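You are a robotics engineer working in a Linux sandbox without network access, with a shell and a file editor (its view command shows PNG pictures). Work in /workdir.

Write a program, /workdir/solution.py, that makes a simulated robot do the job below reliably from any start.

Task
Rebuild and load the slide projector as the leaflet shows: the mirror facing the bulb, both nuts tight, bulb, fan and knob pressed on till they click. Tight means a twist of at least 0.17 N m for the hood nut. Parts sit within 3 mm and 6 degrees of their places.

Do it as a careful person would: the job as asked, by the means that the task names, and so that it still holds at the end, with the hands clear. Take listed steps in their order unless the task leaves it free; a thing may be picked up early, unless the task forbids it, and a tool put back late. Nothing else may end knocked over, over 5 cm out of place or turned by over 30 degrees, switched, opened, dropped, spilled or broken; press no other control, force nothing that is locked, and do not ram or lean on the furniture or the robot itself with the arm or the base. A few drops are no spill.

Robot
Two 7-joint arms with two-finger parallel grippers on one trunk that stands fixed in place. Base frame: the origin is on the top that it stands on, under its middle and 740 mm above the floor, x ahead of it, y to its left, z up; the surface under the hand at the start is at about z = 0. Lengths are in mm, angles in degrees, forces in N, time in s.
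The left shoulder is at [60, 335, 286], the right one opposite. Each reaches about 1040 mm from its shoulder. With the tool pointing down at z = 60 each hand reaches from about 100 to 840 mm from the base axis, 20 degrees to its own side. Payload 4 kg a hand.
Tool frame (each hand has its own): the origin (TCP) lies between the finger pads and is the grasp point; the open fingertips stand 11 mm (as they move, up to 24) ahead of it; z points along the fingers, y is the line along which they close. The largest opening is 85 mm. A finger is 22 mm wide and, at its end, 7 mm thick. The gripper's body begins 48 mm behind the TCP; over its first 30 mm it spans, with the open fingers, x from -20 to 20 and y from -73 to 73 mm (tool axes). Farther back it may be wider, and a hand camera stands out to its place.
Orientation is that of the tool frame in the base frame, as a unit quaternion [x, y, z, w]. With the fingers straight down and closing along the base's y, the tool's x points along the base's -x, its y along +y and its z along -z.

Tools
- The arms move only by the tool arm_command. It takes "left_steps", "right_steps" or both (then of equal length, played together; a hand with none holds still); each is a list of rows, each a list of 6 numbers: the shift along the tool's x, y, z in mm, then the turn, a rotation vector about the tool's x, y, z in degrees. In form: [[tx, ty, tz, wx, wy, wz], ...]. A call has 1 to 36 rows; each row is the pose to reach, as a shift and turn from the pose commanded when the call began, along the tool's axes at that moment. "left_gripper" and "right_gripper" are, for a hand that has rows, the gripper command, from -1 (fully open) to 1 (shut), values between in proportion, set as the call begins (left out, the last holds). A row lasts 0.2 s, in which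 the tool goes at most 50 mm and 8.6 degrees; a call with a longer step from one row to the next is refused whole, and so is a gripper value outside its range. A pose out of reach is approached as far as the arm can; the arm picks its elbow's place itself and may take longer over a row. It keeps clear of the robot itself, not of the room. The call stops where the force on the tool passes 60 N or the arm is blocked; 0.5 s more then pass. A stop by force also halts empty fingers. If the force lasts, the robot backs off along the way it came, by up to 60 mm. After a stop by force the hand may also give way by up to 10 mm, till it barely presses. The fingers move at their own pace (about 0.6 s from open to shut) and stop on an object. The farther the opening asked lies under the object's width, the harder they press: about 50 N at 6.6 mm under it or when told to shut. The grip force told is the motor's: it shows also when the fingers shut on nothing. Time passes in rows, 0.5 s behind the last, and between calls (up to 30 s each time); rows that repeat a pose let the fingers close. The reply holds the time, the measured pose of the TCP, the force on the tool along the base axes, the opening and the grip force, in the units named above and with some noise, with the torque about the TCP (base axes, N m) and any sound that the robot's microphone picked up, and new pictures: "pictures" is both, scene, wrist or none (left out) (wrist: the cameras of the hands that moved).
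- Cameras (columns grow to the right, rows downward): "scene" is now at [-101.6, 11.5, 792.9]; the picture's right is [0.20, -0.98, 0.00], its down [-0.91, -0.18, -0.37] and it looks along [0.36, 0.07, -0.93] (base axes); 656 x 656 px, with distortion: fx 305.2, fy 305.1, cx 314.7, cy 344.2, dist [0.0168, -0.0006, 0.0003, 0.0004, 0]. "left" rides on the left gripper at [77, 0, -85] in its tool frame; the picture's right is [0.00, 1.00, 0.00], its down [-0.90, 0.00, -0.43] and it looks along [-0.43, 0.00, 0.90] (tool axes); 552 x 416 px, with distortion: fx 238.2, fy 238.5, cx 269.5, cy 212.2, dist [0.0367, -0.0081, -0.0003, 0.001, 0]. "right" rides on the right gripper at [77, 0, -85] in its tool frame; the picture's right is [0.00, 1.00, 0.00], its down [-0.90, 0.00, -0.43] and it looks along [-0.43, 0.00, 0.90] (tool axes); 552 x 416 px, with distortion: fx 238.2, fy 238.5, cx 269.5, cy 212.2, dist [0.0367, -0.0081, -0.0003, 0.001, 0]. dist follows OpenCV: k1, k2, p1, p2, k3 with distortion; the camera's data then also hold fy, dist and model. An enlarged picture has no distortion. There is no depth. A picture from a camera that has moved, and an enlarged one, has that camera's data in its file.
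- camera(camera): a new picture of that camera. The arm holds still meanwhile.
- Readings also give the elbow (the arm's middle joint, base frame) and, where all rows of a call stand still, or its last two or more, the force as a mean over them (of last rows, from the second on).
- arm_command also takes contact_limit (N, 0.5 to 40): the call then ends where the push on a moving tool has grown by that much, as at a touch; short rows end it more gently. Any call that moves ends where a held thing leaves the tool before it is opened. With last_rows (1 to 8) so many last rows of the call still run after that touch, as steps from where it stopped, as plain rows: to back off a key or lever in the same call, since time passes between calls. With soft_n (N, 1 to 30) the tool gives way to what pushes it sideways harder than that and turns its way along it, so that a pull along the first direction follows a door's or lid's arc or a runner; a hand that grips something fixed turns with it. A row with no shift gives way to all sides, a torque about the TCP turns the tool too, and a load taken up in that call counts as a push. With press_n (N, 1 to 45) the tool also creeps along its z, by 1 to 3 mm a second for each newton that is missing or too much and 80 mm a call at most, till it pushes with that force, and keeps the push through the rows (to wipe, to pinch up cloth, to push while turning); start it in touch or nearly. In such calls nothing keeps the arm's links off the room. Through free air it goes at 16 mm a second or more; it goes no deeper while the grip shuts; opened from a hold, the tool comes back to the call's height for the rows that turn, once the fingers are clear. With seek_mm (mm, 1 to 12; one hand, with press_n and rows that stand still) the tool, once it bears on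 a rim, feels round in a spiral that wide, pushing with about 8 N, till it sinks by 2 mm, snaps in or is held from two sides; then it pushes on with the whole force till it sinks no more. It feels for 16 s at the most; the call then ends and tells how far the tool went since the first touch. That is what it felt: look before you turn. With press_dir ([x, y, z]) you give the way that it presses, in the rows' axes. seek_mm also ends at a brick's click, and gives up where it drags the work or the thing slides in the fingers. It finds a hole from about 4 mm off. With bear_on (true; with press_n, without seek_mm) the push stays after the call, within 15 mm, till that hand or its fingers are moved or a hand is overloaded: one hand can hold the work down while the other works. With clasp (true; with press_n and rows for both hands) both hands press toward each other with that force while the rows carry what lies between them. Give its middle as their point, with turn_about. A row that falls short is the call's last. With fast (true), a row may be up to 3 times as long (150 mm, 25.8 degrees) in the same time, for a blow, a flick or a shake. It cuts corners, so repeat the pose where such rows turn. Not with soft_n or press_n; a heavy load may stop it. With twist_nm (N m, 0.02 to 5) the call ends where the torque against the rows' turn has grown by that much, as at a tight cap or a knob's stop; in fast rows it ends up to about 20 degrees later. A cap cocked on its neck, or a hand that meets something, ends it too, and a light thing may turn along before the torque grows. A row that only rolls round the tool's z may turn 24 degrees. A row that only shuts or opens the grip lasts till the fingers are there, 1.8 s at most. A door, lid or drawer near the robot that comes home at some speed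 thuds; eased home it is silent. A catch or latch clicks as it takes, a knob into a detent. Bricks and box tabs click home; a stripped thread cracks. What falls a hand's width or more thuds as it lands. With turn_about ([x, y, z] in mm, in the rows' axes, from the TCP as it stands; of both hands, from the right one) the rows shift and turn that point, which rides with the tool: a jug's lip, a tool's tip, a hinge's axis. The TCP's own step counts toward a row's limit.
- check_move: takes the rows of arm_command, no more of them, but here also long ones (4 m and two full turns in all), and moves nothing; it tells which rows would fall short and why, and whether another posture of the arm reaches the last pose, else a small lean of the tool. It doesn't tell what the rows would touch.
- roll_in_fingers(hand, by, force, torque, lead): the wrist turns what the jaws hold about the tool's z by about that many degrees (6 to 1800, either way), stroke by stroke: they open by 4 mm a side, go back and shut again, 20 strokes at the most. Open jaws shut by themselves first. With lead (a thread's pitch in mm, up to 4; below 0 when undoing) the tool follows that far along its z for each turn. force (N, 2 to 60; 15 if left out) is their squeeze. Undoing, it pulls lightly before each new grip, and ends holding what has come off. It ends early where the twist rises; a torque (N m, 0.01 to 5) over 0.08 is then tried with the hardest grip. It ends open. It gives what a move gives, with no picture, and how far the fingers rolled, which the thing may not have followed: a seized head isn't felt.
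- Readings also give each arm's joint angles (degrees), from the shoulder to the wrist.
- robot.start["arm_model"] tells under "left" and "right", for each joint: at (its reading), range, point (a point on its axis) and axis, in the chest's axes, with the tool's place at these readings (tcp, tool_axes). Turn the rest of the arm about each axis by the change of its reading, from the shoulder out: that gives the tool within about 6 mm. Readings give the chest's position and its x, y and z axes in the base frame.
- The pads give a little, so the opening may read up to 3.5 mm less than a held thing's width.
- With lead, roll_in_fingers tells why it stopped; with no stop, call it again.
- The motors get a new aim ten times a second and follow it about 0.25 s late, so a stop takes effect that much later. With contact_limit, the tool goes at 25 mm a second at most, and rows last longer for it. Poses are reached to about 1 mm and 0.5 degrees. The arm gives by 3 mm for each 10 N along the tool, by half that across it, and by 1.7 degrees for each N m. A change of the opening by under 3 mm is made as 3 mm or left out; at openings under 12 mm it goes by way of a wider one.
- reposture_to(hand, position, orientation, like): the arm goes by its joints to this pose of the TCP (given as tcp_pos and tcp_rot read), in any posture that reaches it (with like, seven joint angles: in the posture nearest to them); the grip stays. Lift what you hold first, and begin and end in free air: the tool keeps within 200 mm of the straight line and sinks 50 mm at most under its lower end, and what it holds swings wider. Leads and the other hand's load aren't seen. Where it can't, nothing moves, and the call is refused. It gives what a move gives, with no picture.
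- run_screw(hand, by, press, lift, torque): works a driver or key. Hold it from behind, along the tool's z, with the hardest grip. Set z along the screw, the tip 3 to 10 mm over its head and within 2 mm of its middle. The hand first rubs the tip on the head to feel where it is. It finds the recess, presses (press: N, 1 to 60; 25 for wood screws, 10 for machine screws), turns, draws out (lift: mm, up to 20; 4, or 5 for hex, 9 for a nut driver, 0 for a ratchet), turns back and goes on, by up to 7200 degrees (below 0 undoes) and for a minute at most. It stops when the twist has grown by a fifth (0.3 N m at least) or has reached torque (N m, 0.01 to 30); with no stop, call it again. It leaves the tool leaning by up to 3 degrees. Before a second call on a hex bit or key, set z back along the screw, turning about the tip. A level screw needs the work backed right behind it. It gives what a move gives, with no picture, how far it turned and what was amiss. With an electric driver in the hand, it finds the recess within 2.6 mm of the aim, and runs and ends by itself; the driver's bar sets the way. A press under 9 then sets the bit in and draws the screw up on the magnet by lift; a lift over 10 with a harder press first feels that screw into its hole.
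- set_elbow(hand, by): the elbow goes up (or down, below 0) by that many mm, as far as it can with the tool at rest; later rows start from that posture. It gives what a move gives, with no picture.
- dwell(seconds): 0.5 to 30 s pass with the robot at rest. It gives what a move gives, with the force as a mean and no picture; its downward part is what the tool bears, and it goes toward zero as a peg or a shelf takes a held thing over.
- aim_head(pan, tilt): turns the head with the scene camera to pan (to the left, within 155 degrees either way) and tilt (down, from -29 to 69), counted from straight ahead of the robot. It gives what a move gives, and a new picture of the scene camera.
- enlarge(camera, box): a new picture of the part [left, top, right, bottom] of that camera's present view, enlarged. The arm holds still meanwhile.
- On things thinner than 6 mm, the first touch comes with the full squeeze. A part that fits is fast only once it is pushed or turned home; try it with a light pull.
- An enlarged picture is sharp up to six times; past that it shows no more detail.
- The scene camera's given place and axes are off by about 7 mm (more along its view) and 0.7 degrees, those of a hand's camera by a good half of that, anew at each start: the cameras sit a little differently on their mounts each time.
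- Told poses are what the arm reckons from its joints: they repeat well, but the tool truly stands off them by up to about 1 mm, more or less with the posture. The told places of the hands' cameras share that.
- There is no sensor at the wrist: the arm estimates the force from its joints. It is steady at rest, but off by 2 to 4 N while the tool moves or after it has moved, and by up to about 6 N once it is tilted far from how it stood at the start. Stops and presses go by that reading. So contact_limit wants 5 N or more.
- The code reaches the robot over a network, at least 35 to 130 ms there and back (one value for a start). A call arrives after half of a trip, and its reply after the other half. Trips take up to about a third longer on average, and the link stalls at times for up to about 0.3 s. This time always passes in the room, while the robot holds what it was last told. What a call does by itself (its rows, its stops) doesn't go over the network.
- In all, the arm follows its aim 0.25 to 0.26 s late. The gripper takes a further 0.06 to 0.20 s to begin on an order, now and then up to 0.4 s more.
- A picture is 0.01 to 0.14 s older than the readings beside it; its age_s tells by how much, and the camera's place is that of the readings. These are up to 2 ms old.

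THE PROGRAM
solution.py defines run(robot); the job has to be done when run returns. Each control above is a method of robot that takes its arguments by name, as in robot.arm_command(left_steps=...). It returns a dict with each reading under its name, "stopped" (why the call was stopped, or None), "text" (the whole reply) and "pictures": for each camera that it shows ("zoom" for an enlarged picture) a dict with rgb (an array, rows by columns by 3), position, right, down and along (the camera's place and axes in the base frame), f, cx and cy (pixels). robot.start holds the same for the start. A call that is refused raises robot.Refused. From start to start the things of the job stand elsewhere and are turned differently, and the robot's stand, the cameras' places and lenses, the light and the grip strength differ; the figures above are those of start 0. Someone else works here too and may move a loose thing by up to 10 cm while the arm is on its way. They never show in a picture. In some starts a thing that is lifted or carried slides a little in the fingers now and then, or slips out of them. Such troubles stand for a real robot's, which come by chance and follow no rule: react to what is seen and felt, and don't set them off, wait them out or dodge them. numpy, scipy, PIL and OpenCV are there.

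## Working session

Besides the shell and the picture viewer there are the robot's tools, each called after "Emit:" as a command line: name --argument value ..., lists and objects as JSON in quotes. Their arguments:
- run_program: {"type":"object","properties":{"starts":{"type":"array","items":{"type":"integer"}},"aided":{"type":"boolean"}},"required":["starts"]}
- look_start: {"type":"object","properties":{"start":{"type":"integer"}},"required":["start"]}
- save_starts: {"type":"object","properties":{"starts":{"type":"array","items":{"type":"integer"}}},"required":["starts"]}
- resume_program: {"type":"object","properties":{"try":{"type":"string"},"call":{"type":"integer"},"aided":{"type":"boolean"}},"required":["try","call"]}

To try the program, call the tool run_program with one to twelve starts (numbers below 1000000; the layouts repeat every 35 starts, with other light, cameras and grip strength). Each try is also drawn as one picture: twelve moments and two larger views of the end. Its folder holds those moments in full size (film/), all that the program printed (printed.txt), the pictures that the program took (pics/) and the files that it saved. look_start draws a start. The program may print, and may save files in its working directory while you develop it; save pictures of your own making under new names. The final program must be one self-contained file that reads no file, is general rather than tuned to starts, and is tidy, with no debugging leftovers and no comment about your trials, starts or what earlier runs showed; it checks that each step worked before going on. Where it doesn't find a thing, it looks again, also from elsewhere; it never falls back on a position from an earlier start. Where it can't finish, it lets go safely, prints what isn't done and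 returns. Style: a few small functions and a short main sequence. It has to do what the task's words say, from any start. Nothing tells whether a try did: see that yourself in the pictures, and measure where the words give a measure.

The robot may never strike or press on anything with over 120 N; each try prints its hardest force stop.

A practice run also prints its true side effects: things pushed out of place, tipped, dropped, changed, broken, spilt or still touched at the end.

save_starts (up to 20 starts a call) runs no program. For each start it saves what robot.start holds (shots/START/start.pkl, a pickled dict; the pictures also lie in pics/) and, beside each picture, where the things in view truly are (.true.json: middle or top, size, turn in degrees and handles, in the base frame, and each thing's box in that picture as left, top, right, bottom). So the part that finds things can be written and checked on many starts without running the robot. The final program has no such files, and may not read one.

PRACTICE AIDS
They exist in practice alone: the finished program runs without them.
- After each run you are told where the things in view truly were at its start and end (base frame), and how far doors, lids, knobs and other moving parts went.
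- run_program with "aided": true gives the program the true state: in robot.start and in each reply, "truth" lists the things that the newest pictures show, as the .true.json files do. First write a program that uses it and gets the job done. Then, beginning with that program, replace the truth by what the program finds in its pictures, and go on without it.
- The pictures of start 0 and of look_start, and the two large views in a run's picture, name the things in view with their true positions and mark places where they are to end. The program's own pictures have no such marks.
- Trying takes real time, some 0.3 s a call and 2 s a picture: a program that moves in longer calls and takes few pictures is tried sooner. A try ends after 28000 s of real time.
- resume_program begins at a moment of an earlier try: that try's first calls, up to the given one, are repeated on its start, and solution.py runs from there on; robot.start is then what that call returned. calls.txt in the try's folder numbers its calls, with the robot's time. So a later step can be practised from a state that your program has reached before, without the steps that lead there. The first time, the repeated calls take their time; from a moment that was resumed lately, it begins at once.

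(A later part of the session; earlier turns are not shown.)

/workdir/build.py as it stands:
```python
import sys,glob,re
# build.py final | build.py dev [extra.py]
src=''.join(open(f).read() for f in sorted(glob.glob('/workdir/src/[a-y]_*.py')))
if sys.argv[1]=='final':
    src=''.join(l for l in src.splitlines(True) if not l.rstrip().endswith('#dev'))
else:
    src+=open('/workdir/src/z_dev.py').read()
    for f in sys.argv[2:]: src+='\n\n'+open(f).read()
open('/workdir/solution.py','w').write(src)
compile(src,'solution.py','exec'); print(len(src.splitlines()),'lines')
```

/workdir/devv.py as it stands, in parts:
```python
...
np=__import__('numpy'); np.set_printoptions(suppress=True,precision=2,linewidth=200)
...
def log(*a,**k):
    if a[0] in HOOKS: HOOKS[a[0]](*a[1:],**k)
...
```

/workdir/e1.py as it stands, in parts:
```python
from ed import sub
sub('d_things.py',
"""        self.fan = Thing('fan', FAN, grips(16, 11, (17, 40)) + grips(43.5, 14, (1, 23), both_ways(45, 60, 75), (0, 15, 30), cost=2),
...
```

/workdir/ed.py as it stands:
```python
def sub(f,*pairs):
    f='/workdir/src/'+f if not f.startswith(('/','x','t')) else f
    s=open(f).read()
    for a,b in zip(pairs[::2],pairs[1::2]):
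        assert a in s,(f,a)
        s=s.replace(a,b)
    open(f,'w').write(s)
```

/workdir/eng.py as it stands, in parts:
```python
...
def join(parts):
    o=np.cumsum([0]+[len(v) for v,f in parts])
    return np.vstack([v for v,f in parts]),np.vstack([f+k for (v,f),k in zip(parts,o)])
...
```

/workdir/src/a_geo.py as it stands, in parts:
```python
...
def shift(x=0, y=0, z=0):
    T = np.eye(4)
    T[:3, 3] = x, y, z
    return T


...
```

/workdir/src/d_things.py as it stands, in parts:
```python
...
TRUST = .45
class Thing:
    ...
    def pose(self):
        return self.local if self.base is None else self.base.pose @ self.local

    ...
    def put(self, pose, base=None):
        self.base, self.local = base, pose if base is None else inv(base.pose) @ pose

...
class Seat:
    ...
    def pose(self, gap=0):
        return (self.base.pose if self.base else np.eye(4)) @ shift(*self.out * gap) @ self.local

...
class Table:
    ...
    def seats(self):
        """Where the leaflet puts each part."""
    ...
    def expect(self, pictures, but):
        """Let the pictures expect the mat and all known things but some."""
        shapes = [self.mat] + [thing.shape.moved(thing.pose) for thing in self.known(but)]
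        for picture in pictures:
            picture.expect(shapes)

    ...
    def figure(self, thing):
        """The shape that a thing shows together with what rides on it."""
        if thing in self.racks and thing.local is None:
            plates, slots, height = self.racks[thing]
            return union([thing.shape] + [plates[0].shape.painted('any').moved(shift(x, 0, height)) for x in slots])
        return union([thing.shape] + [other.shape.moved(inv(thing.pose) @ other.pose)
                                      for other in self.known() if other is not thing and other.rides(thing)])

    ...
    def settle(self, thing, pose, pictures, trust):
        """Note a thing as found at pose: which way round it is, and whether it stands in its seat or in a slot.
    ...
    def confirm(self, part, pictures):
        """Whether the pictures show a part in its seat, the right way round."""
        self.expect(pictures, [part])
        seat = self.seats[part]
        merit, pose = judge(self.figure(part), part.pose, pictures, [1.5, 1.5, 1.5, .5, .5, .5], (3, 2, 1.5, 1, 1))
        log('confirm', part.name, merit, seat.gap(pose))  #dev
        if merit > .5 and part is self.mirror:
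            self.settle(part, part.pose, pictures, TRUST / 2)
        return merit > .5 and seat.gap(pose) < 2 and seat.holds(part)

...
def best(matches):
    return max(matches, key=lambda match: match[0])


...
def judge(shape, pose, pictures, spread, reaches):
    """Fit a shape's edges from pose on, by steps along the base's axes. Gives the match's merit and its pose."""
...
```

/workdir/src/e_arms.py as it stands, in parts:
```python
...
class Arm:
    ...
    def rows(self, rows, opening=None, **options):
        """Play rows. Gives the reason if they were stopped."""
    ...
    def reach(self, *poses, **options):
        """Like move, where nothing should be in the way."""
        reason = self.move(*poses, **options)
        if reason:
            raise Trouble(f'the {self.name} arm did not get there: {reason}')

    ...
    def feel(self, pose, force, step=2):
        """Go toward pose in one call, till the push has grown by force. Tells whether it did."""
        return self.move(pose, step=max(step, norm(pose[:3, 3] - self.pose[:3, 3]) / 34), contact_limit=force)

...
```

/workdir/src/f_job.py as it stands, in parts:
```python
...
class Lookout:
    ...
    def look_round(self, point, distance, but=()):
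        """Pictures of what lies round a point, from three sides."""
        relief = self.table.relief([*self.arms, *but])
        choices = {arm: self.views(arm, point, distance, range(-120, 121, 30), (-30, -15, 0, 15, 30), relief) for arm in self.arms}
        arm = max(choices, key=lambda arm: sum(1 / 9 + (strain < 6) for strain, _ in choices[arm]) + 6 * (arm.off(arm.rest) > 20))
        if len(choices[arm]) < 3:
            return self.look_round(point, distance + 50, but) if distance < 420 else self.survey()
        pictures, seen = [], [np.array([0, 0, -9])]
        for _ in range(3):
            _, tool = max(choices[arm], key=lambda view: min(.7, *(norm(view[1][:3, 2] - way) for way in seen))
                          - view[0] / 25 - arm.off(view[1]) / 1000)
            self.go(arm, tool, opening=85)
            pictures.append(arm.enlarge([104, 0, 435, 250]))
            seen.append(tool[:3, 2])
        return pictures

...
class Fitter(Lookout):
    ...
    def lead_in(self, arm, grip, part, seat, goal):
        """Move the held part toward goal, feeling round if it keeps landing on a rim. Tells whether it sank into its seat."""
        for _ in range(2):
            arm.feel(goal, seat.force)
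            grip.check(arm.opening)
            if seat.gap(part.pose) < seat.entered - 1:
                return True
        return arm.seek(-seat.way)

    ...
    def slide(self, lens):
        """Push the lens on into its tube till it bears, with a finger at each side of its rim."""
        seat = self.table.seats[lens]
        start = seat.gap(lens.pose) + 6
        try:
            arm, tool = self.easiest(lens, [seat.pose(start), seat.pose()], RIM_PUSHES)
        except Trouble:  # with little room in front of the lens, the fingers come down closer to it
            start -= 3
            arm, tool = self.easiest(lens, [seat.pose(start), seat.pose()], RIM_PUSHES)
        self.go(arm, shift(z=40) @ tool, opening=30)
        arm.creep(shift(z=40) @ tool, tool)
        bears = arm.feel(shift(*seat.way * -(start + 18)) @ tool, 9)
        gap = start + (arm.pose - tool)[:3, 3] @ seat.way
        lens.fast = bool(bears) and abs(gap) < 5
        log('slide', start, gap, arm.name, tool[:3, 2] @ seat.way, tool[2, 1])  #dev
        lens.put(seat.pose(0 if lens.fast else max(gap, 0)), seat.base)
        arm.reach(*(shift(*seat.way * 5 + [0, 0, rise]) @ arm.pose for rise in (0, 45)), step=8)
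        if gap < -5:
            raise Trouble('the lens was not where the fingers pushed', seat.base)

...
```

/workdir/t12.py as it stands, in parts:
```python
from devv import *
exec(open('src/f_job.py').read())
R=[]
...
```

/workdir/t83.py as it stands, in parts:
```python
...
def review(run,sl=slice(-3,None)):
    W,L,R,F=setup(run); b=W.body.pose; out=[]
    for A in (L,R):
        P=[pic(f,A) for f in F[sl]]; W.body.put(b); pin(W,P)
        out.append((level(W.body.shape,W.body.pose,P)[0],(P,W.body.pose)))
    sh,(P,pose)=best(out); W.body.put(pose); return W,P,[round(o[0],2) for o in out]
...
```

```bash
cd /workdir && python3 - <<'EOF'
from ed import sub
sub('f_job.py', """        bears = arm.feel(shift(*seat.way * -(start + 18)) @ tool, 9)
""", """        bears = arm.feel(shift(*seat.way * -(start + 18)) @ tool, 9, 1)
""", """        arm.reach(*(shift(*seat.way * 5 + [0, 0, rise]) @ arm.pose for rise in (0, 45)), step=8)
""", """        arm.rows([np.zeros(6)] * 3)
        arm.reach(tool, step=4)
        arm.reach(shift(z=45) @ tool, step=8)
""", """        for _ in range(2):
            pictures = self.look_round(np.mean([part.middle for part in parts], 0), 280)""", """        for _ in range(3):
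            pictures = self.look_round(np.mean([part.middle for part in parts], 0), 280)""")
sub('d_things.py', """        merit, pose = judge(self.figure(part), part.pose, pictures, [1.5, 1.5, 1.5, .5, .5, .5], (3, 2, 1.5, 1, 1))
        log('confirm', part.name, merit, seat.gap(pose))  #dev
        if merit > .5 and part is self.mirror:
            self.settle(part, part.pose, pictures, TRUST / 2)
""", """        merit, pose = best(judge(self.figure(part), seat.pose(gap), pictures, [1.5, 1.5, 1.5, .5, .5, .5], (3, 2, 1.5, 1, 1))
                           for gap in (0, 3, 6))
        log('confirm', part.name, merit, seat.gap(pose))  #dev
        if merit > .5 and part is self.mirror:
            self.settle(part, part.pose, pictures, TRUST / 2)
        if merit > .5 and part is self.lens and seat.gap(pose) > 1.4:
            part.put(seat.pose(seat.gap(pose)), seat.base)
            part.fast = False
""")
EOF
cat > t84.py <<'EOF'
from t83 import *
def one(run):
    s=run
    for sl,names in ((slice(-3,None),lambda W:[W.knob,W.lens]),(slice(-6,-3),lambda W:[W.magazine,*W.slides])):
        W,P,sh=review(run,sl)
        for part in names(W):
            seat=W.seats[part]; W.expect(P,[part])
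            R=[judge(W.figure(part),seat.pose(g),P,[1.5,1.5,1.5,.5,.5,.5],(3,2,1.5,1,1)) for g in (0,3,6)]
            s+=f'\n   {part.name[:8]:8} '+' '.join(f'{m:.2f}/{seat.gap(p):.1f}' for m,p in R)
    return s
def brief(run):
    s=run
    for sl,names in ((slice(-3,None),lambda W:[W.knob,W.lens]),(slice(-6,-3),lambda W:[W.magazine,*W.slides])):
        W,P,sh=review(run,sl)
        for part in names(W):
            seat=W.seats[part]; W.expect(P,[part])
            R=[judge(W.figure(part),seat.pose(g),P,[1.5,1.5,1.5,.5,.5,.5],(3,2,1.5,1,1)) for g in (0,3,6)]
            m,p=best(R); far=[mm for mm,pp in R if seat.gap(pp)>2]
            s+=f' {part.name[:3]} {m:.2f}/{seat.gap(p):.1f}({max(far+[0]):.1f})'
    return s
if __name__=='__main__':
    runs=sorted(os.path.basename(r) for r in glob.glob('runs/059_*')+glob.glob('runs/052_*'))
    with Pool(2) as p:
        for s in p.imap(brief,runs): print(s,flush=True)
EOF
OMP_NUM_THREADS=1 timeout 550 python3 t84.py | grep -v "pin failed"; grep -h "^confirm\| confirm " runs/054_*/printed.txt | awk '{print $(NF-2),$(NF-1),$NF}' | sort | awk '{a[$1]=a[$1]" "$2"/"$3} END{for(k in a)print k,a[k]}' | cut -c1-400
```

```text
052_start274 kno 1.07/-0.1(0.7) len 1.03/-0.1(0.4) mag 0.79/-0.1(0.5) whi 1.00/0.0(0.5) blu 0.96/-0.1(0.5) yel 1.01/-0.1(0.5) gre 0.82/-0.1(0.5) red 0.75/-0.3(0.5) ora 1.06/0.1(0.4)
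052_start280 kno 0.99/0.5(0.6) len 0.90/1.6(0.4) mag 0.64/0.2(0.0) whi 0.77/-0.0(0.4) blu 0.93/0.0(0.5) yel 1.00/-0.2(0.7) gre 0.73/0.2(0.4) red 0.63/-0.1(0.4) ora 0.80/0.0(0.4)
052_start286 kno 1.09/1.0(0.6) len 0.89/-0.1(0.4) mag 0.89/-0.5(0.4) whi 1.12/-0.7(0.6) blu 0.94/-0.6(0.8) yel 0.86/-0.6(0.6) gre 0.88/-0.6(0.6) red 0.77/-0.5(0.5) ora 0.98/-0.5(0.7)
052_start292 kno 1.07/0.8(0.7) len 0.88/0.4(0.3) mag 0.83/-0.4(0.6) whi 1.10/-0.6(0.8) blu 0.94/-0.5(0.8) yel 0.85/-0.4(0.6) gre 0.92/-0.5(0.6) red 0.71/-0.4(0.6) ora 0.94/-0.4(0.6)
052_start298 kno 1.21/0.3(0.9) len 1.06/0.1(0.3) mag 0.87/-1.0(0.0) whi 0.97/-1.0(0.7) blu 0.99/-1.0(0.8) yel 0.97/-1.1(0.7) gre 0.82/-1.0(0.6) red 0.78/-1.2(0.6) ora 1.04/-1.2(0.8)
052_start304 kno 1.13/0.3(0.6) len 0.94/0.3(0.3) mag 0.74/-0.5(0.5) whi 0.82/-0.4(0.5) blu 0.79/-0.5(0.4) yel 0.76/-0.5(0.4) gre 0.64/-0.5(0.4) red 0.73/-0.5(0.4) ora 1.00/-0.4(0.3)
059_start352 kno 1.09/0.8(0.7) len 0.96/1.7(0.9) mag 0.71/0.2(0.0) whi 1.07/0.2(0.6) blu 0.91/0.6(0.5) yel 0.79/0.2(0.5) gre 0.77/0.7(0.5) red 0.79/-0.0(0.4) ora 0.75/-0.0(0.4)
059_start359 kno 1.12/0.5(0.7) len 1.00/0.0(0.4) mag 0.70/0.2(0.4) whi 0.95/0.6(0.6) blu 0.94/0.4(0.7) yel 0.87/0.4(0.6) gre 0.68/-0.1(0.5) red 0.85/-0.1(0.5) ora 0.88/0.1(0.2)
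059_start365 kno 1.04/0.3(0.7) len 0.90/4.1(0.9) mag 0.82/-0.2(0.6) whi 1.09/-0.4(0.6) blu 0.89/-0.5(0.7) yel 0.99/-0.6(0.7) gre 0.98/-0.5(0.6) red 0.82/-0.4(0.6) ora 1.05/-0.3(0.9)
059_start371 kno 1.09/1.3(0.7) len 0.92/1.7(0.4) mag 0.69/-0.0(0.4) whi 0.88/0.2(0.4) blu 0.73/0.5(0.5) yel 0.86/0.5(0.4) gre 0.70/-0.0(0.5) red 0.70/-0.1(0.4) ora 0.93/-0.0(0.5)
059_start378 kno 1.14/0.7(0.7) len 1.09/0.2(0.4) mag 0.79/-0.5(0.4) whi -0.11/0.0(0.0) blu 0.58/0.2(0.1) yel 0.58/-0.3(0.2) gre 0.51/-0.4(0.3) red 0.83/-0.4(0.5) ora 0.90/-0.3(0.6)
059_start413 kno 1.04/0.2(0.6) len 0.99/1.8(0.4) mag 0.75/-0.5(0.4) whi 0.98/-0.2(0.5) blu 0.93/-0.5(0.6) yel 0.83/-0.7(0.5) gre 0.70/-0.4(0.4) red 0.75/-0.5(0.3) ora 0.95/-0.5(0.6)
```

```bash
cd /workdir && python3 build.py final && cp solution.py solution_066.py && diff solution_059.py solution.py; python3 -m pyflakes solution.py 2>&1 | head -5
```

```text
1602 lines
882c882,883
<         merit, pose = judge(self.figure(part), part.pose, pictures, [1.5, 1.5, 1.5, .5, .5, .5], (3, 2, 1.5, 1, 1))
---
>         merit, pose = best(judge(self.figure(part), seat.pose(gap), pictures, [1.5, 1.5, 1.5, .5, .5, .5], (3, 2, 1.5, 1, 1))
>                            for gap in (0, 3, 6))
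884a886,888
>         if merit > .5 and part is self.lens and seat.gap(pose) > 1.4:
>             part.put(seat.pose(seat.gap(pose)), seat.base)
>             part.fast = False
1482c1486
<         bears = arm.feel(shift(*seat.way * -(start + 18)) @ tool, 9)
---
>         bears = arm.feel(shift(*seat.way * -(start + 18)) @ tool, 9, 1)
1486c1490,1492
<         arm.reach(*(shift(*seat.way * 5 + [0, 0, rise]) @ arm.pose for rise in (0, 45)), step=8)
---
>         arm.rows([np.zeros(6)] * 3)
>         arm.reach(tool, step=4)
>         arm.reach(shift(z=45) @ tool, step=8)
1554c1560
<         for _ in range(2):
---
>         for _ in range(3):
python3.13: No module named pyflakes
```

Emit:
run_program --starts '[400,387,448,354,358,364]'

```text
start 400: the program ran to its end; ended at 1612 s after 522 calls; force stops 0; side effects: none; picture: runs/066_start400/film.png
truly, at the start (base frame, mm): projector body middle [267.0, 29.0, 58.0], turned -4.0 degrees; red-framed mirror middle [168.0, 237.0, 29.0], turned -108.0 degrees; condenser lens middle [190.0, 306.0, 29.0], turned -108.0 degrees; green heat filter middle [179.0, 272.0, 29.0], turned -108.0 degrees; condenser lens middle [157.0, 203.0, 29.0], turned -108.0 degrees; lamp hood middle [555.0, 420.0, 40.0], turned -140.0 degrees; projection lens middle [557.0, -232.0, 23.0], turned 29.0 degrees; slide magazine middle [343.0, -150.0, 13.0], turned 85.0 degrees; white photo slide middle [253.0, -252.0, 31.0], turned -83.0 degrees; blue photo slide middle [241.0, -157.0, 31.0], turned -83.0 degrees; yellow photo slide middle [261.0, -316.0, 31.0], turned -83.0 degrees; green photo slide middle [245.0, -189.0, 31.0], turned -83.0 degrees; red photo slide middle [257.0, -284.0, 31.0], turned -83.0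 degrees; orange photo slide middle [249.0, -221.0, 31.0], turned -83.0 degrees; projector bulb middle [329.0, 218.0, 9.0], turned -127.0 degrees; orange fan middle [260.0, 435.0, 16.0], turned 147.0 degrees
truly, at the end (base frame, mm): projector body middle [267.0, 29.0, 58.0], turned -4.0 degrees; lamp hood middle [217.0, 72.0, 80.0], turned -4.0 degrees; projection lens middle [370.0, 62.0, 64.0], turned -4.0 degrees; slide magazine middle [229.0, -25.0, 53.0], turned 176.0 degrees; white photo slide middle [184.0, -23.0, 69.0], turned -4.0 degrees; blue photo slide middle [202.0, -24.0, 69.0], turned -4.0 degrees; yellow photo slide middle [220.0, -25.0, 69.0], turned -4.0 degrees; green photo slide middle [238.0, -26.0, 69.0], turned -4.0 degrees; red photo slide middle [256.0, -27.0, 69.0], turned -4.0 degrees; orange photo slide middle [274.0, -29.0, 69.0], turned -4.0 degrees; projector bulb middle [221.0, 72.0, 63.0], turned 70.0 degrees; orange fan middle [154.0, 76.0, 60.0], turned 86.0 degrees; focus knob middle [363.0, -33.0, 53.0], turned 97.0 degrees; hood nut middle [137.0, 111.0, 109.0], turned 2.0 degrees; hood nut middle [283.0, 31.0, 109.0], turned 63.0 degrees
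fan: the fan is not in the fingers

start 387: the program ran to its end; ended at 1691 s after 512 calls; force stops 0; side effects: none; picture: runs/066_start387/film.png
truly, at the start (base frame, mm): projector body middle [348.0, -25.0, 58.0], turned -95.0 degrees; red-framed mirror middle [160.0, 214.0, 29.0], turned -80.0 degrees; condenser lens middle [148.0, 285.0, 29.0], turned -80.0 degrees; green heat filter middle [154.0, 250.0, 29.0], turned -80.0 degrees; condenser lens middle [166.0, 179.0, 29.0], turned -80.0 degrees; lamp hood middle [452.0, 368.0, 40.0], turned -10.0 degrees; projection lens middle [541.0, -359.0, 23.0], turned -89.0 degrees; slide magazine middle [109.0, -71.0, 13.0], turned -105.0 degrees; white photo slide middle [287.0, -325.0, 31.0], turned -90.0 degrees; blue photo slide middle [288.0, -229.0, 31.0], turned -90.0 degrees; yellow photo slide middle [286.0, -389.0, 31.0], turned -90.0 degrees; green photo slide middle [288.0, -261.0, 31.0], turned -90.0 degrees; red photo slide middle [287.0, -357.0, 31.0], turned -90.0 degrees; orange photo slide middle [287.0, -293.0, 31.0], turned -90.0 degrees; projector bulb middle [460.0, 172.0, 9.0], turned -176.0 degrees; orange fan middle [143.0, 64.0, 16.0], turned 69.0 degrees
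truly, at the end (base frame, mm): projector body middle [348.0, -25.0, 58.0], turned -95.0 degrees; condenser lens middle [386.0, -56.0, 63.0], turned -95.0 degrees; lamp hood middle [392.0, 23.0, 80.0], turned -95.0 degrees; projection lens middle [380.0, -129.0, 64.0], turned -95.0 degrees; slide magazine middle [295.0, 14.0, 53.0], turned -95.0 degrees; white photo slide middle [299.0, 59.0, 69.0], turned -95.0 degrees; blue photo slide middle [297.0, 41.0, 69.0], turned -95.0 degrees; yellow photo slide middle [296.0, 24.0, 69.0], turned 85.0 degrees; green photo slide middle [294.0, 5.0, 69.0], turned -95.0 degrees; red photo slide middle [293.0, -13.0, 69.0], turned -95.0 degrees; orange photo slide middle [291.0, -31.0, 69.0], turned -95.0 degrees; projector bulb middle [392.0, 20.0, 63.0], turned -10.0 degrees; focus knob middle [285.0, -120.0, 53.0], turned 40.0 degrees; hood nut middle [350.0, -41.0, 109.0], turned 92.0 degrees; hood nut middle [432.0, 103.0, 109.0], turned 133.0 degrees

start 448: the program ran to its end; ended at 1679 s after 517 calls; force stops 0; side effects: none; picture: runs/066_start448/film.png
truly, at the start (base frame, mm): projector body middle [245.0, 81.0, 58.0], turned 166.0 degrees; red-framed mirror middle [307.0, 408.0, 29.0], turned -91.0 degrees; condenser lens middle [308.0, 480.0, 29.0], turned -91.0 degrees; green heat filter middle [307.0, 444.0, 29.0], turned -91.0 degrees; condenser lens middle [306.0, 372.0, 29.0], turned -91.0 degrees; lamp hood middle [511.0, 422.0, 40.0], turned 79.0 degrees; projection lens middle [593.0, -249.0, 23.0], turned 82.0 degrees; slide magazine middle [60.0, -178.0, 13.0], turned 60.0 degrees; white photo slide middle [283.0, -280.0, 31.0], turned -110.0 degrees; blue photo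 slide middle [316.0, -190.0, 31.0], turned -110.0 degrees; yellow photo slide middle [261.0, -340.0, 31.0], turned -110.0 degrees; green photo slide middle [305.0, -220.0, 31.0], turned -110.0 degrees; red photo slide middle [272.0, -310.0, 31.0], turned -110.0 degrees; orange photo slide middle [294.0, -250.0, 31.0], turned -110.0 degrees; projector bulb middle [238.0, 259.0, 9.0], turned 75.0 degrees; orange fan middle [145.0, 267.0, 16.0], turned -109.0 degrees
truly, at the end (base frame, mm): projector body middle [245.0, 80.0, 58.0], turned 166.0 degrees; red-framed mirror middle [309.0, 23.0, 63.0], turned 166.0 degrees; condenser lens middle [208.0, 48.0, 63.0], turned 166.0 degrees; green heat filter middle [231.0, 43.0, 63.0], turned 166.0 degrees; condenser lens middle [255.0, 37.0, 63.0], turned 166.0 degrees; lamp hood middle [285.0, 29.0, 80.0], turned 166.0 degrees; projection lens middle [137.0, 66.0, 64.0], turned 166.0 degrees; slide magazine middle [293.0, 127.0, 53.0], turned 166.0 degrees; white photo slide middle [337.0, 116.0, 69.0], turned -14.0 degrees; blue photo slide middle [320.0, 120.0, 69.0], turned -14.0 degrees; yellow photo slide middle [302.0, 124.0, 69.0], turned -14.0 degrees; green photo slide middle [285.0, 129.0, 69.0], turned -14.0 degrees; red photo slide middle [267.0, 133.0, 69.0], turned -14.0 degrees; orange photo slide middle [250.0, 138.0, 69.0], turned -14.0 degrees; focus knob middle [161.0, 158.0, 53.0], turned 176.0 degrees; hood nut middle [229.0, 81.0, 109.0], turned 167.0 degrees

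start 354: the program ran to its end; ended at 1751 s after 549 calls; force stops 0; side effects: none; picture: runs/066_start354/film.png
truly, at the start (base frame, mm): projector body middle [285.0, 97.0, 58.0], turned 179.0 degrees; red-framed mirror middle [265.0, 352.0, 29.0], turned -90.0 degrees; condenser lens middle [265.0, 424.0, 29.0], turned -90.0 degrees; green heat filter middle [265.0, 388.0, 29.0], turned -90.0 degrees; condenser lens middle [265.0, 316.0, 29.0], turned -90.0 degrees; lamp hood middle [443.0, 449.0, 40.0], turned 35.0 degrees; projection lens middle [543.0, -381.0, 23.0], turned 57.0 degrees; slide magazine middle [310.0, -169.0, 13.0], turned -62.0 degrees; white photo slide middle [206.0, -253.0, 31.0], turned -90.0 degrees; blue photo slide middle [205.0, -157.0, 31.0], turned -90.0 degrees; yellow photo slide middle [206.0, -317.0, 31.0], turned -90.0 degrees; green photo slide middle [206.0, -189.0, 31.0], turned -90.0 degrees; red photo slide middle [206.0, -285.0, 31.0], turned -90.0 degrees; orange photo slide middle [206.0, -221.0, 31.0], turned -90.0 degrees; projector bulb middle [436.0, 241.0, 9.0], turned -116.0 degrees; orange fan middle [164.0, 263.0, 16.0], turned 0.0 degrees
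truly, at the end (base frame, mm): projector body middle [285.0, 97.0, 58.0], turned 179.0 degrees; red-framed mirror middle [360.0, 56.0, 63.0], turned 179.0 degrees; condenser lens middle [304.0, 57.0, 63.0], turned 179.0 degrees; green heat filter middle [280.0, 57.0, 63.0], turned 179.0 degrees; condenser lens middle [256.0, 57.0, 63.0], turned 179.0 degrees; lamp hood middle [337.0, 57.0, 80.0], turned 179.0 degrees; projection lens middle [183.0, 58.0, 64.0], turned 179.0 degrees; slide magazine middle [322.0, 153.0, 53.0], turned -1.0 degrees; white photo slide middle [367.0, 152.0, 69.0], turned -1.0 degrees; blue photo slide middle [349.0, 152.0, 69.0], turned -1.0 degrees; yellow photo slide middle [331.0, 153.0, 69.0], turned -1.0 degrees; green photo slide middle [313.0, 152.0, 69.0], turned -1.0 degrees; red photo slide middle [295.0, 153.0, 69.0], turned -1.0 degrees; orange photo slide middle [277.0, 153.0, 69.0], turned -1.0 degrees; projector bulb middle [332.0, 56.0, 63.0], turned 71.0 degrees; focus knob middle [186.0, 153.0, 53.0], turned -120.0 degrees
knob: the knob is not in the fingers

start 358: the program ran to its end; ended at 1602 s after 492 calls; force stops 0; side effects: none; picture: runs/066_start358/film.png
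truly, at the start (base frame, mm): projector body middle [377.0, 167.0, 58.0], turned -86.0 degrees; red-framed mirror middle [186.0, 365.0, 29.0], turned -71.0 degrees; green heat filter middle [174.0, 399.0, 29.0], turned -71.0 degrees; condenser lens middle [198.0, 331.0, 29.0], turned -71.0 degrees; lamp hood middle [540.0, 469.0, 40.0], turned -78.0 degrees; projection lens middle [474.0, -240.0, 23.0], turned 136.0 degrees; slide magazine middle [347.0, -79.0, 13.0], turned -107.0 degrees; white photo slide middle [164.0, -129.0, 31.0], turned -115.0 degrees; blue photo slide middle [205.0, -43.0, 31.0], turned -115.0 degrees; yellow photo slide middle [137.0, -187.0, 31.0], turned -115.0 degrees; green photo slide middle [191.0, -71.0, 31.0], turned -115.0 degrees; red photo slide middle [150.0, -158.0, 31.0], turned -115.0 degrees; orange photo slide middle [178.0, -100.0, 31.0], turned -115.0 degrees; orange fan middle [317.0, 485.0, 16.0], turned -5.0 degrees; focus knob middle [115.0, 164.0, 9.0], turned -143.0 degrees; hood nut middle [343.0, -288.0, 7.0], turned -5.0 degrees
truly, at the end (base frame, mm): projector body middle [377.0, 167.0, 58.0], turned -86.0 degrees; condenser lens middle [418.0, 141.0, 63.0], turned -86.0 degrees; green heat filter middle [417.0, 165.0, 63.0], turned -86.0 degrees; lamp hood middle [414.0, 221.0, 80.0], turned -86.0 degrees; projection lens middle [424.0, 69.0, 64.0], turned -86.0 degrees; slide magazine middle [319.0, 199.0, 53.0], turned -86.0 degrees; white photo slide middle [316.0, 243.0, 69.0], turned -86.0 degrees; blue photo slide middle [317.0, 225.0, 69.0], turned -86.0 degrees; yellow photo slide middle [319.0, 208.0, 69.0], turned 94.0 degrees; green photo slide middle [319.0, 190.0, 69.0], turned -86.0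 degrees; red photo slide middle [321.0, 172.0, 69.0], turned -86.0 degrees; orange photo slide middle [322.0, 154.0, 69.0], turned -86.0 degrees; orange fan middle [410.0, 284.0, 60.0], turned -176.0 degrees; focus knob middle [329.0, 63.0, 53.0], turned -95.0 degrees; hood nut middle [381.0, 151.0, 109.0], turned 31.0 degrees; hood nut middle [442.0, 305.0, 109.0], turned -59.0 degrees
rear condenser: it slipped out of the fingers

start 364: the program ran to its end; ended at 1864 s after 545 calls; force stops 0; side effects: none; picture: runs/066_start364/film.png
truly, at the start (base frame, mm): projector body middle [239.0, 107.0, 58.0], turned -5.0 degrees; red-framed mirror middle [183.0, 336.0, 29.0], turned -88.0 degrees; condenser lens middle [180.0, 408.0, 29.0], turned -88.0 degrees; green heat filter middle [182.0, 372.0, 29.0], turned -88.0 degrees; condenser lens middle [184.0, 301.0, 29.0], turned -88.0 degrees; lamp hood middle [494.0, 456.0, 40.0], turned 39.0 degrees; projection lens middle [417.0, -383.0, 23.0], turned 5.0 degrees; slide magazine middle [378.0, -282.0, 13.0], turned 155.0 degrees; white photo slide middle [256.0, -173.0, 31.0], turned -85.0 degrees; blue photo slide middle [248.0, -77.0, 31.0], turned -85.0 degrees; yellow photo slide middle [261.0, -236.0, 31.0], turned -85.0 degrees; green photo slide middle [251.0, -109.0, 31.0], turned -85.0 degrees; red photo slide middle [259.0, -204.0, 31.0], turned -85.0 degrees; orange photo slide middle [253.0, -141.0, 31.0], turned -85.0 degrees; orange fan middle [25.0, 431.0, 16.0], turned 98.0 degrees; focus knob middle [163.0, -48.0, 9.0], turned -153.0 degrees
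truly, at the end (base frame, mm): projector body middle [239.0, 108.0, 58.0], turned -5.0 degrees; green heat filter middle [247.0, 147.0, 63.0], turned 175.0 degrees; condenser lens middle [270.0, 145.0, 63.0], turned 175.0 degrees; lamp hood middle [192.0, 153.0, 80.0], turned -5.0 degrees; projection lens middle [343.0, 138.0, 64.0], turned -5.0 degrees; slide magazine middle [200.0, 55.0, 53.0], turned 175.0 degrees; white photo slide middle [155.0, 59.0, 69.0], turned -5.0 degrees; blue photo slide middle [173.0, 58.0, 69.0], turned -5.0 degrees; yellow photo slide middle [191.0, 56.0, 69.0], turned -5.0 degrees; green photo slide middle [209.0, 54.0, 69.0], turned -5.0 degrees; red photo slide middle [227.0, 53.0, 69.0], turned -5.0 degrees; orange photo slide middle [244.0, 51.0, 69.0], turned -5.0 degrees; focus knob middle [334.0, 44.0, 53.0], turned -129.0 degrees; hood nut middle [113.0, 194.0, 109.0], turned 72.0 degrees; hood nut middle [255.0, 109.0, 109.0], turned 156.0 degrees
```

```bash
cd /workdir && cmp solution.py solution_066.py && cat > chk.py <<'EOF'
import re, sys, numpy as np, collections
R = collections.defaultdict(list)
for line in sys.stdin:
    if ':' not in line: continue
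    k, s = line.split(':', 1)
    it = [(m[0].strip(), np.array(eval(m[1])), float(m[2])) for m in re.findall(r"([a-z\- ]+) middle (\[[^\]]+\]), turned (\S+)", s)]
    _, p, a = it[0]; c, sn = np.cos(np.radians(a)), np.sin(np.radians(a))
    for n, q, b in it[1:]:
        d = q - p; x, y = c*d[0]+sn*d[1], -sn*d[0]+c*d[1]
        if n in ('condenser lens', 'hood nut'): n += '+' if x > 0 else '-'
        R[n].append(f"{k}:({x:.1f},{y:.1f},{q[2]:.0f},{(b-a+180)%360-180:.0f})")
for n, v in R.items(): print(n.ljust(18), ' '.join(v))
EOF
python3 chk.py <<'EOF'
400: projector body middle [267.0, 29.0, 58.0], turned -4.0 degrees; lamp hood middle [217.0, 72.0, 80.0], turned -4.0 degrees; projection lens middle [370.0, 62.0, 64.0], turned -4.0 degrees; slide magazine middle [229.0, -25.0, 53.0], turned 176.0 degrees; white photo slide middle [184.0, -23.0, 69.0], turned -4.0 degrees; blue photo slide middle [202.0, -24.0, 69.0], turned -4.0 degrees; yellow photo slide middle [220.0, -25.0, 69.0], turned -4.0 degrees; green photo slide middle [238.0, -26.0, 69.0], turned -4.0 degrees; red photo slide middle [256.0, -27.0, 69.0], turned -4.0 degrees; orange photo slide middle [274.0, -29.0, 69.0], turned -4.0 degrees; projector bulb middle [221.0, 72.0, 63.0], turned 70.0 degrees; orange fan middle [154.0, 76.0, 60.0], turned 86.0 degrees; focus knob middle [363.0, -33.0, 53.0], turned 97.0 degrees; hood nut middle [137.0, 111.0, 109.0], turned 2.0 degrees; hood nut middle [283.0, 31.0, 109.0], turned 63.0 degrees
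387: projector body middle [348.0, -25.0, 58.0], turned -95.0 degrees; condenser lens middle [386.0, -56.0, 63.0], turned -95.0 degrees; lamp hood middle [392.0, 23.0, 80.0], turned -95.0 degrees; projection lens middle [380.0, -129.0, 64.0], turned -95.0 degrees; slide magazine middle [295.0, 14.0, 53.0], turned -95.0 degrees; white photo slide middle [299.0, 59.0, 69.0], turned -95.0 degrees; blue photo slide middle [297.0, 41.0, 69.0], turned -95.0 degrees; yellow photo slide middle [296.0, 24.0, 69.0], turned 85.0 degrees; green photo slide middle [294.0, 5.0, 69.0], turned -95.0 degrees; red photo slide middle [293.0, -13.0, 69.0], turned -95.0 degrees; orange photo slide middle [291.0, -31.0, 69.0], turned -95.0 degrees; projector bulb middle [392.0, 20.0, 63.0], turned -10.0 degrees; focus knob middle [285.0, -120.0, 53.0], turned 40.0 degrees; hood nut middle [350.0, -41.0, 109.0], turned 92.0 degrees; hood nut middle [432.0, 103.0, 109.0], turned 133.0 degrees
448: projector body middle [245.0, 80.0, 58.0], turned 166.0 degrees; red-framed mirror middle [309.0, 23.0, 63.0], turned 166.0 degrees; condenser lens middle [208.0, 48.0, 63.0], turned 166.0 degrees; green heat filter middle [231.0, 43.0, 63.0], turned 166.0 degrees; condenser lens middle [255.0, 37.0, 63.0], turned 166.0 degrees; lamp hood middle [285.0, 29.0, 80.0], turned 166.0 degrees; projection lens middle [137.0, 66.0, 64.0], turned 166.0 degrees; slide magazine middle [293.0, 127.0, 53.0], turned 166.0 degrees; white photo slide middle [337.0, 116.0, 69.0], turned -14.0 degrees; blue photo slide middle [320.0, 120.0, 69.0], turned -14.0 degrees; yellow photo slide middle [302.0, 124.0, 69.0], turned -14.0 degrees; green photo slide middle [285.0, 129.0, 69.0], turned -14.0 degrees; red photo slide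 middle [267.0, 133.0, 69.0], turned -14.0 degrees; orange photo slide middle [250.0, 138.0, 69.0], turned -14.0 degrees; focus knob middle [161.0, 158.0, 53.0], turned 176.0 degrees; hood nut middle [229.0, 81.0, 109.0], turned 167.0 degrees
354: projector body middle [285.0, 97.0, 58.0], turned 179.0 degrees; red-framed mirror middle [360.0, 56.0, 63.0], turned 179.0 degrees; condenser lens middle [304.0, 57.0, 63.0], turned 179.0 degrees; green heat filter middle [280.0, 57.0, 63.0], turned 179.0 degrees; condenser lens middle [256.0, 57.0, 63.0], turned 179.0 degrees; lamp hood middle [337.0, 57.0, 80.0], turned 179.0 degrees; projection lens middle [183.0, 58.0, 64.0], turned 179.0 degrees; slide magazine middle [322.0, 153.0, 53.0], turned -1.0 degrees; white photo slide middle [367.0, 152.0, 69.0], turned -1.0 degrees; blue photo slide middle [349.0, 152.0, 69.0], turned -1.0 degrees; yellow photo slide middle [331.0, 153.0, 69.0], turned -1.0 degrees; green photo slide middle [313.0, 152.0, 69.0], turned -1.0 degrees; red photo slide middle [295.0, 153.0, 69.0], turned -1.0 degrees; orange photo slide middle [277.0, 153.0, 69.0], turned -1.0 degrees; projector bulb middle [332.0, 56.0, 63.0], turned 71.0 degrees; focus knob middle [186.0, 153.0, 53.0], turned -120.0 degrees
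358: projector body middle [377.0, 167.0, 58.0], turned -86.0 degrees; condenser lens middle [418.0, 141.0, 63.0], turned -86.0 degrees; green heat filter middle [417.0, 165.0, 63.0], turned -86.0 degrees; lamp hood middle [414.0, 221.0, 80.0], turned -86.0 degrees; projection lens middle [424.0, 69.0, 64.0], turned -86.0 degrees; slide magazine middle [319.0, 199.0, 53.0], turned -86.0 degrees; white photo slide middle [316.0, 243.0, 69.0], turned -86.0 degrees; blue photo slide middle [317.0, 225.0, 69.0], turned -86.0 degrees; yellow photo slide middle [319.0, 208.0, 69.0], turned 94.0 degrees; green photo slide middle [319.0, 190.0, 69.0], turned -86.0 degrees; red photo slide middle [321.0, 172.0, 69.0], turned -86.0 degrees; orange photo slide middle [322.0, 154.0, 69.0], turned -86.0 degrees; orange fan middle [410.0, 284.0, 60.0], turned -176.0 degrees; focus knob middle [329.0, 63.0, 53.0], turned -95.0 degrees; hood nut middle [381.0, 151.0, 109.0], turned 31.0 degrees; hood nut middle [442.0, 305.0, 109.0], turned -59.0 degrees
364: projector body middle [239.0, 108.0, 58.0], turned -5.0 degrees; green heat filter middle [247.0, 147.0, 63.0], turned 175.0 degrees; condenser lens middle [270.0, 145.0, 63.0], turned 175.0 degrees; lamp hood middle [192.0, 153.0, 80.0], turned -5.0 degrees; projection lens middle [343.0, 138.0, 64.0], turned -5.0 degrees; slide magazine middle [200.0, 55.0, 53.0], turned 175.0 degrees; white photo slide middle [155.0, 59.0, 69.0], turned -5.0 degrees; blue photo slide middle [173.0, 58.0, 69.0], turned -5.0 degrees; yellow photo slide middle [191.0, 56.0, 69.0], turned -5.0 degrees; green photo slide middle [209.0, 54.0, 69.0], turned -5.0 degrees; red photo slide middle [227.0, 53.0, 69.0], turned -5.0 degrees; orange photo slide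 middle [244.0, 51.0, 69.0], turned -5.0 degrees; focus knob middle [334.0, 44.0, 53.0], turned -129.0 degrees; hood nut middle [113.0, 194.0, 109.0], turned 72.0 degrees; hood nut middle [255.0, 109.0, 109.0], turned 156.0 degrees
EOF
python3 endsheet.py 066_start400 066_start387 066_start448 066_start354 066_start358 066_start364; cat runs/066_*/printed.txt
```

```text
lamp hood          400:(-52.9,39.4,80,0) 387:(-51.7,39.6,80,0) 448:(-51.1,39.8,80,0) 354:(-52.7,39.1,80,0) 358:(-51.3,40.7,80,0) 364:(-50.7,40.7,80,0)
projection lens    400:(100.4,40.1,64,0) 387:(100.8,40.9,64,0) 448:(101.4,39.7,64,0) 354:(101.3,40.8,64,0) 358:(101.0,40.0,64,0) 364:(101.0,39.0,64,0)
slide magazine     400:(-34.1,-56.5,53,-180) 387:(-34.2,-56.2,53,0) 448:(-35.2,-57.2,53,0) 354:(-36.0,-56.6,53,-180) 358:(-36.0,-55.6,53,0) 364:(-34.2,-56.2,53,-180)
white photo slide  400:(-79.2,-57.7,69,0) 387:(-79.4,-56.1,69,0) 448:(-80.6,-57.2,69,-180) 354:(-81.0,-56.4,69,-180) 358:(-80.1,-55.5,69,0) 364:(-79.4,-56.1,69,0)
blue photo slide   400:(-61.1,-57.4,69,0) 387:(-61.3,-56.6,69,0) 448:(-63.1,-57.0,69,-180) 354:(-63.0,-56.1,69,-180) 358:(-62.0,-55.8,69,0) 364:(-61.4,-55.6,69,0)
yellow photo slide 400:(-43.1,-57.1,69,0) 387:(-44.3,-56.1,69,-180) 448:(-44.7,-56.5,69,-180) 354:(-45.0,-56.8,69,-180) 358:(-44.9,-55.0,69,-180) 364:(-43.3,-56.0,69,0)
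green photo slide  400:(-25.1,-56.9,69,0) 387:(-25.2,-56.4,69,0) 448:(-27.0,-57.2,69,-180) 354:(-27.0,-55.5,69,-180) 358:(-27.0,-56.3,69,0) 364:(-25.2,-56.4,69,0)
red photo slide    400:(-7.1,-56.6,69,0) 387:(-7.2,-55.8,69,0) 448:(-8.5,-56.7,69,-180) 354:(-9.0,-56.2,69,-180) 358:(-8.9,-55.5,69,0) 364:(-7.2,-55.8,69,0)
orange photo slide 400:(11.0,-57.4,69,0) 387:(10.9,-56.3,69,0) 448:(9.2,-57.5,69,-180) 354:(9.0,-55.9,69,-180) 358:(9.1,-55.8,69,0) 364:(9.9,-56.3,69,0)
projector bulb     400:(-48.9,39.7,63,74) 387:(-48.7,39.9,63,85) 354:(-47.7,40.2,63,-108)
orange fan         400:(-116.0,39.0,60,90) 358:(-114.4,41.1,60,-90)
focus knob         400:(100.1,-55.2,53,101) 387:(100.1,-54.5,53,135) 448:(100.4,-55.4,53,10) 354:(100.0,-54.3,53,61) 358:(100.4,-55.1,53,-9) 364:(100.2,-55.5,53,-124)
hood nut-          400:(-135.4,72.7,109,6) 387:(-134.8,72.5,109,-132) 358:(-133.1,74.5,109,27) 364:(-133.0,74.7,109,77)
hood nut+          400:(15.8,3.1,109,67) 387:(15.8,3.4,109,-173) 448:(15.8,2.9,109,1) 358:(16.2,2.9,109,117) 364:(15.9,2.4,109,161)
condenser lens+    387:(27.6,40.6,63,0) 448:(28.2,40.0,63,0) 354:(28.3,40.5,63,0) 358:(28.8,39.1,63,0) 364:(27.7,39.6,63,-180)
red-framed mirror  448:(-75.9,39.8,63,0) 354:(-75.7,39.7,63,0)
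green heat filter  448:(4.6,39.3,63,0) 354:(4.3,40.1,63,0) 358:(4.8,39.8,63,0) 364:(4.6,39.5,63,-180)
condenser lens-    448:(-20.1,39.3,63,0) 354:(-19.7,39.7,63,0)
knob: the knob is not in the fingers
rear condenser: it slipped out of the fingers
fan: the fan is not in the fingers
```

View /workdir/tmp/m.jpg

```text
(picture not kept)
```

```bash
cd /workdir && for r in 354 364; do echo $r; tail -42 runs/066_start$r/calls.txt | cut -c1-60 | awk '{printf "%s:%s:%s ", $1,$2,substr($4,1,5)} END{print ""}'; done
```

```text
354
508:1618.3:arm_c 509:1618.3:enlar 510:1622.1:arm_c 511:1622.1:enlar 512:1625.6:arm_c 513:1625.7:enlar 514:1629.2:arm_c 515:1629.2:enlar 516:1650.9:arm_c 517:1655.0:arm_c 518:1655.1:enlar 519:1657.6:arm_c 520:1660.0:arm_c 521:1660.1:enlar 522:1663.5:arm_c 523:1663.6:enlar 524:1675.8:arm_c 525:1676.8:arm_c 526:1679.4:arm_c 527:1679.5:enlar 528:1683.8:arm_c 529:1683.9:enlar 530:1686.6:arm_c 531:1689.2:arm_c 532:1691.8:arm_c 533:1691.8:enlar 534:1708.8:arm_c 535:1708.9:enlar 536:1711.2:arm_c 537:1713.4:arm_c 538:1713.5:enlar 539:1716.6:arm_c 540:1716.6:enlar 541:1725.9:arm_c 542:1725.9:enlar 543:1729.4:arm_c 544:1729.5:enlar 545:1732.6:arm_c 546:1732.6:enlar 547:1744.9:arm_c 548:1745.8:arm_c 549:1750.5:arm_c 
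364
504:1704.7:enlar 505:1726.0:arm_c 506:1726.1:enlar 507:1730.5:arm_c 508:1730.6:enlar 509:1734.5:arm_c 510:1734.7:enlar 511:1746.8:arm_c 512:1747.8:arm_c 513:1751.4:arm_c 514:1751.5:enlar 515:1756.7:arm_c 516:1756.8:enlar 517:1760.6:arm_c 518:1764.6:arm_c 519:1768.4:arm_c 520:1768.5:enlar 521:1786.0:arm_c 522:1789.8:arm_c 523:1790.0:enlar 524:1794.3:arm_c 525:1794.4:enlar 526:1799.1:arm_c 527:1803.7:arm_c 528:1803.8:enlar 529:1812.7:arm_c 530:1816.9:arm_c 531:1819.5:arm_c 532:1823.3:arm_c 533:1824.5:arm_c 534:1826.0:arm_c 535:1828.0:arm_c 536:1832.9:arm_c 537:1833.0:enlar 538:1836.9:arm_c 539:1837.0:enlar 540:1841.8:arm_c 541:1841.9:enlar 542:1855.2:arm_c 543:1856.3:arm_c 544:1861.0:arm_c 545:1864.2:repos 
```

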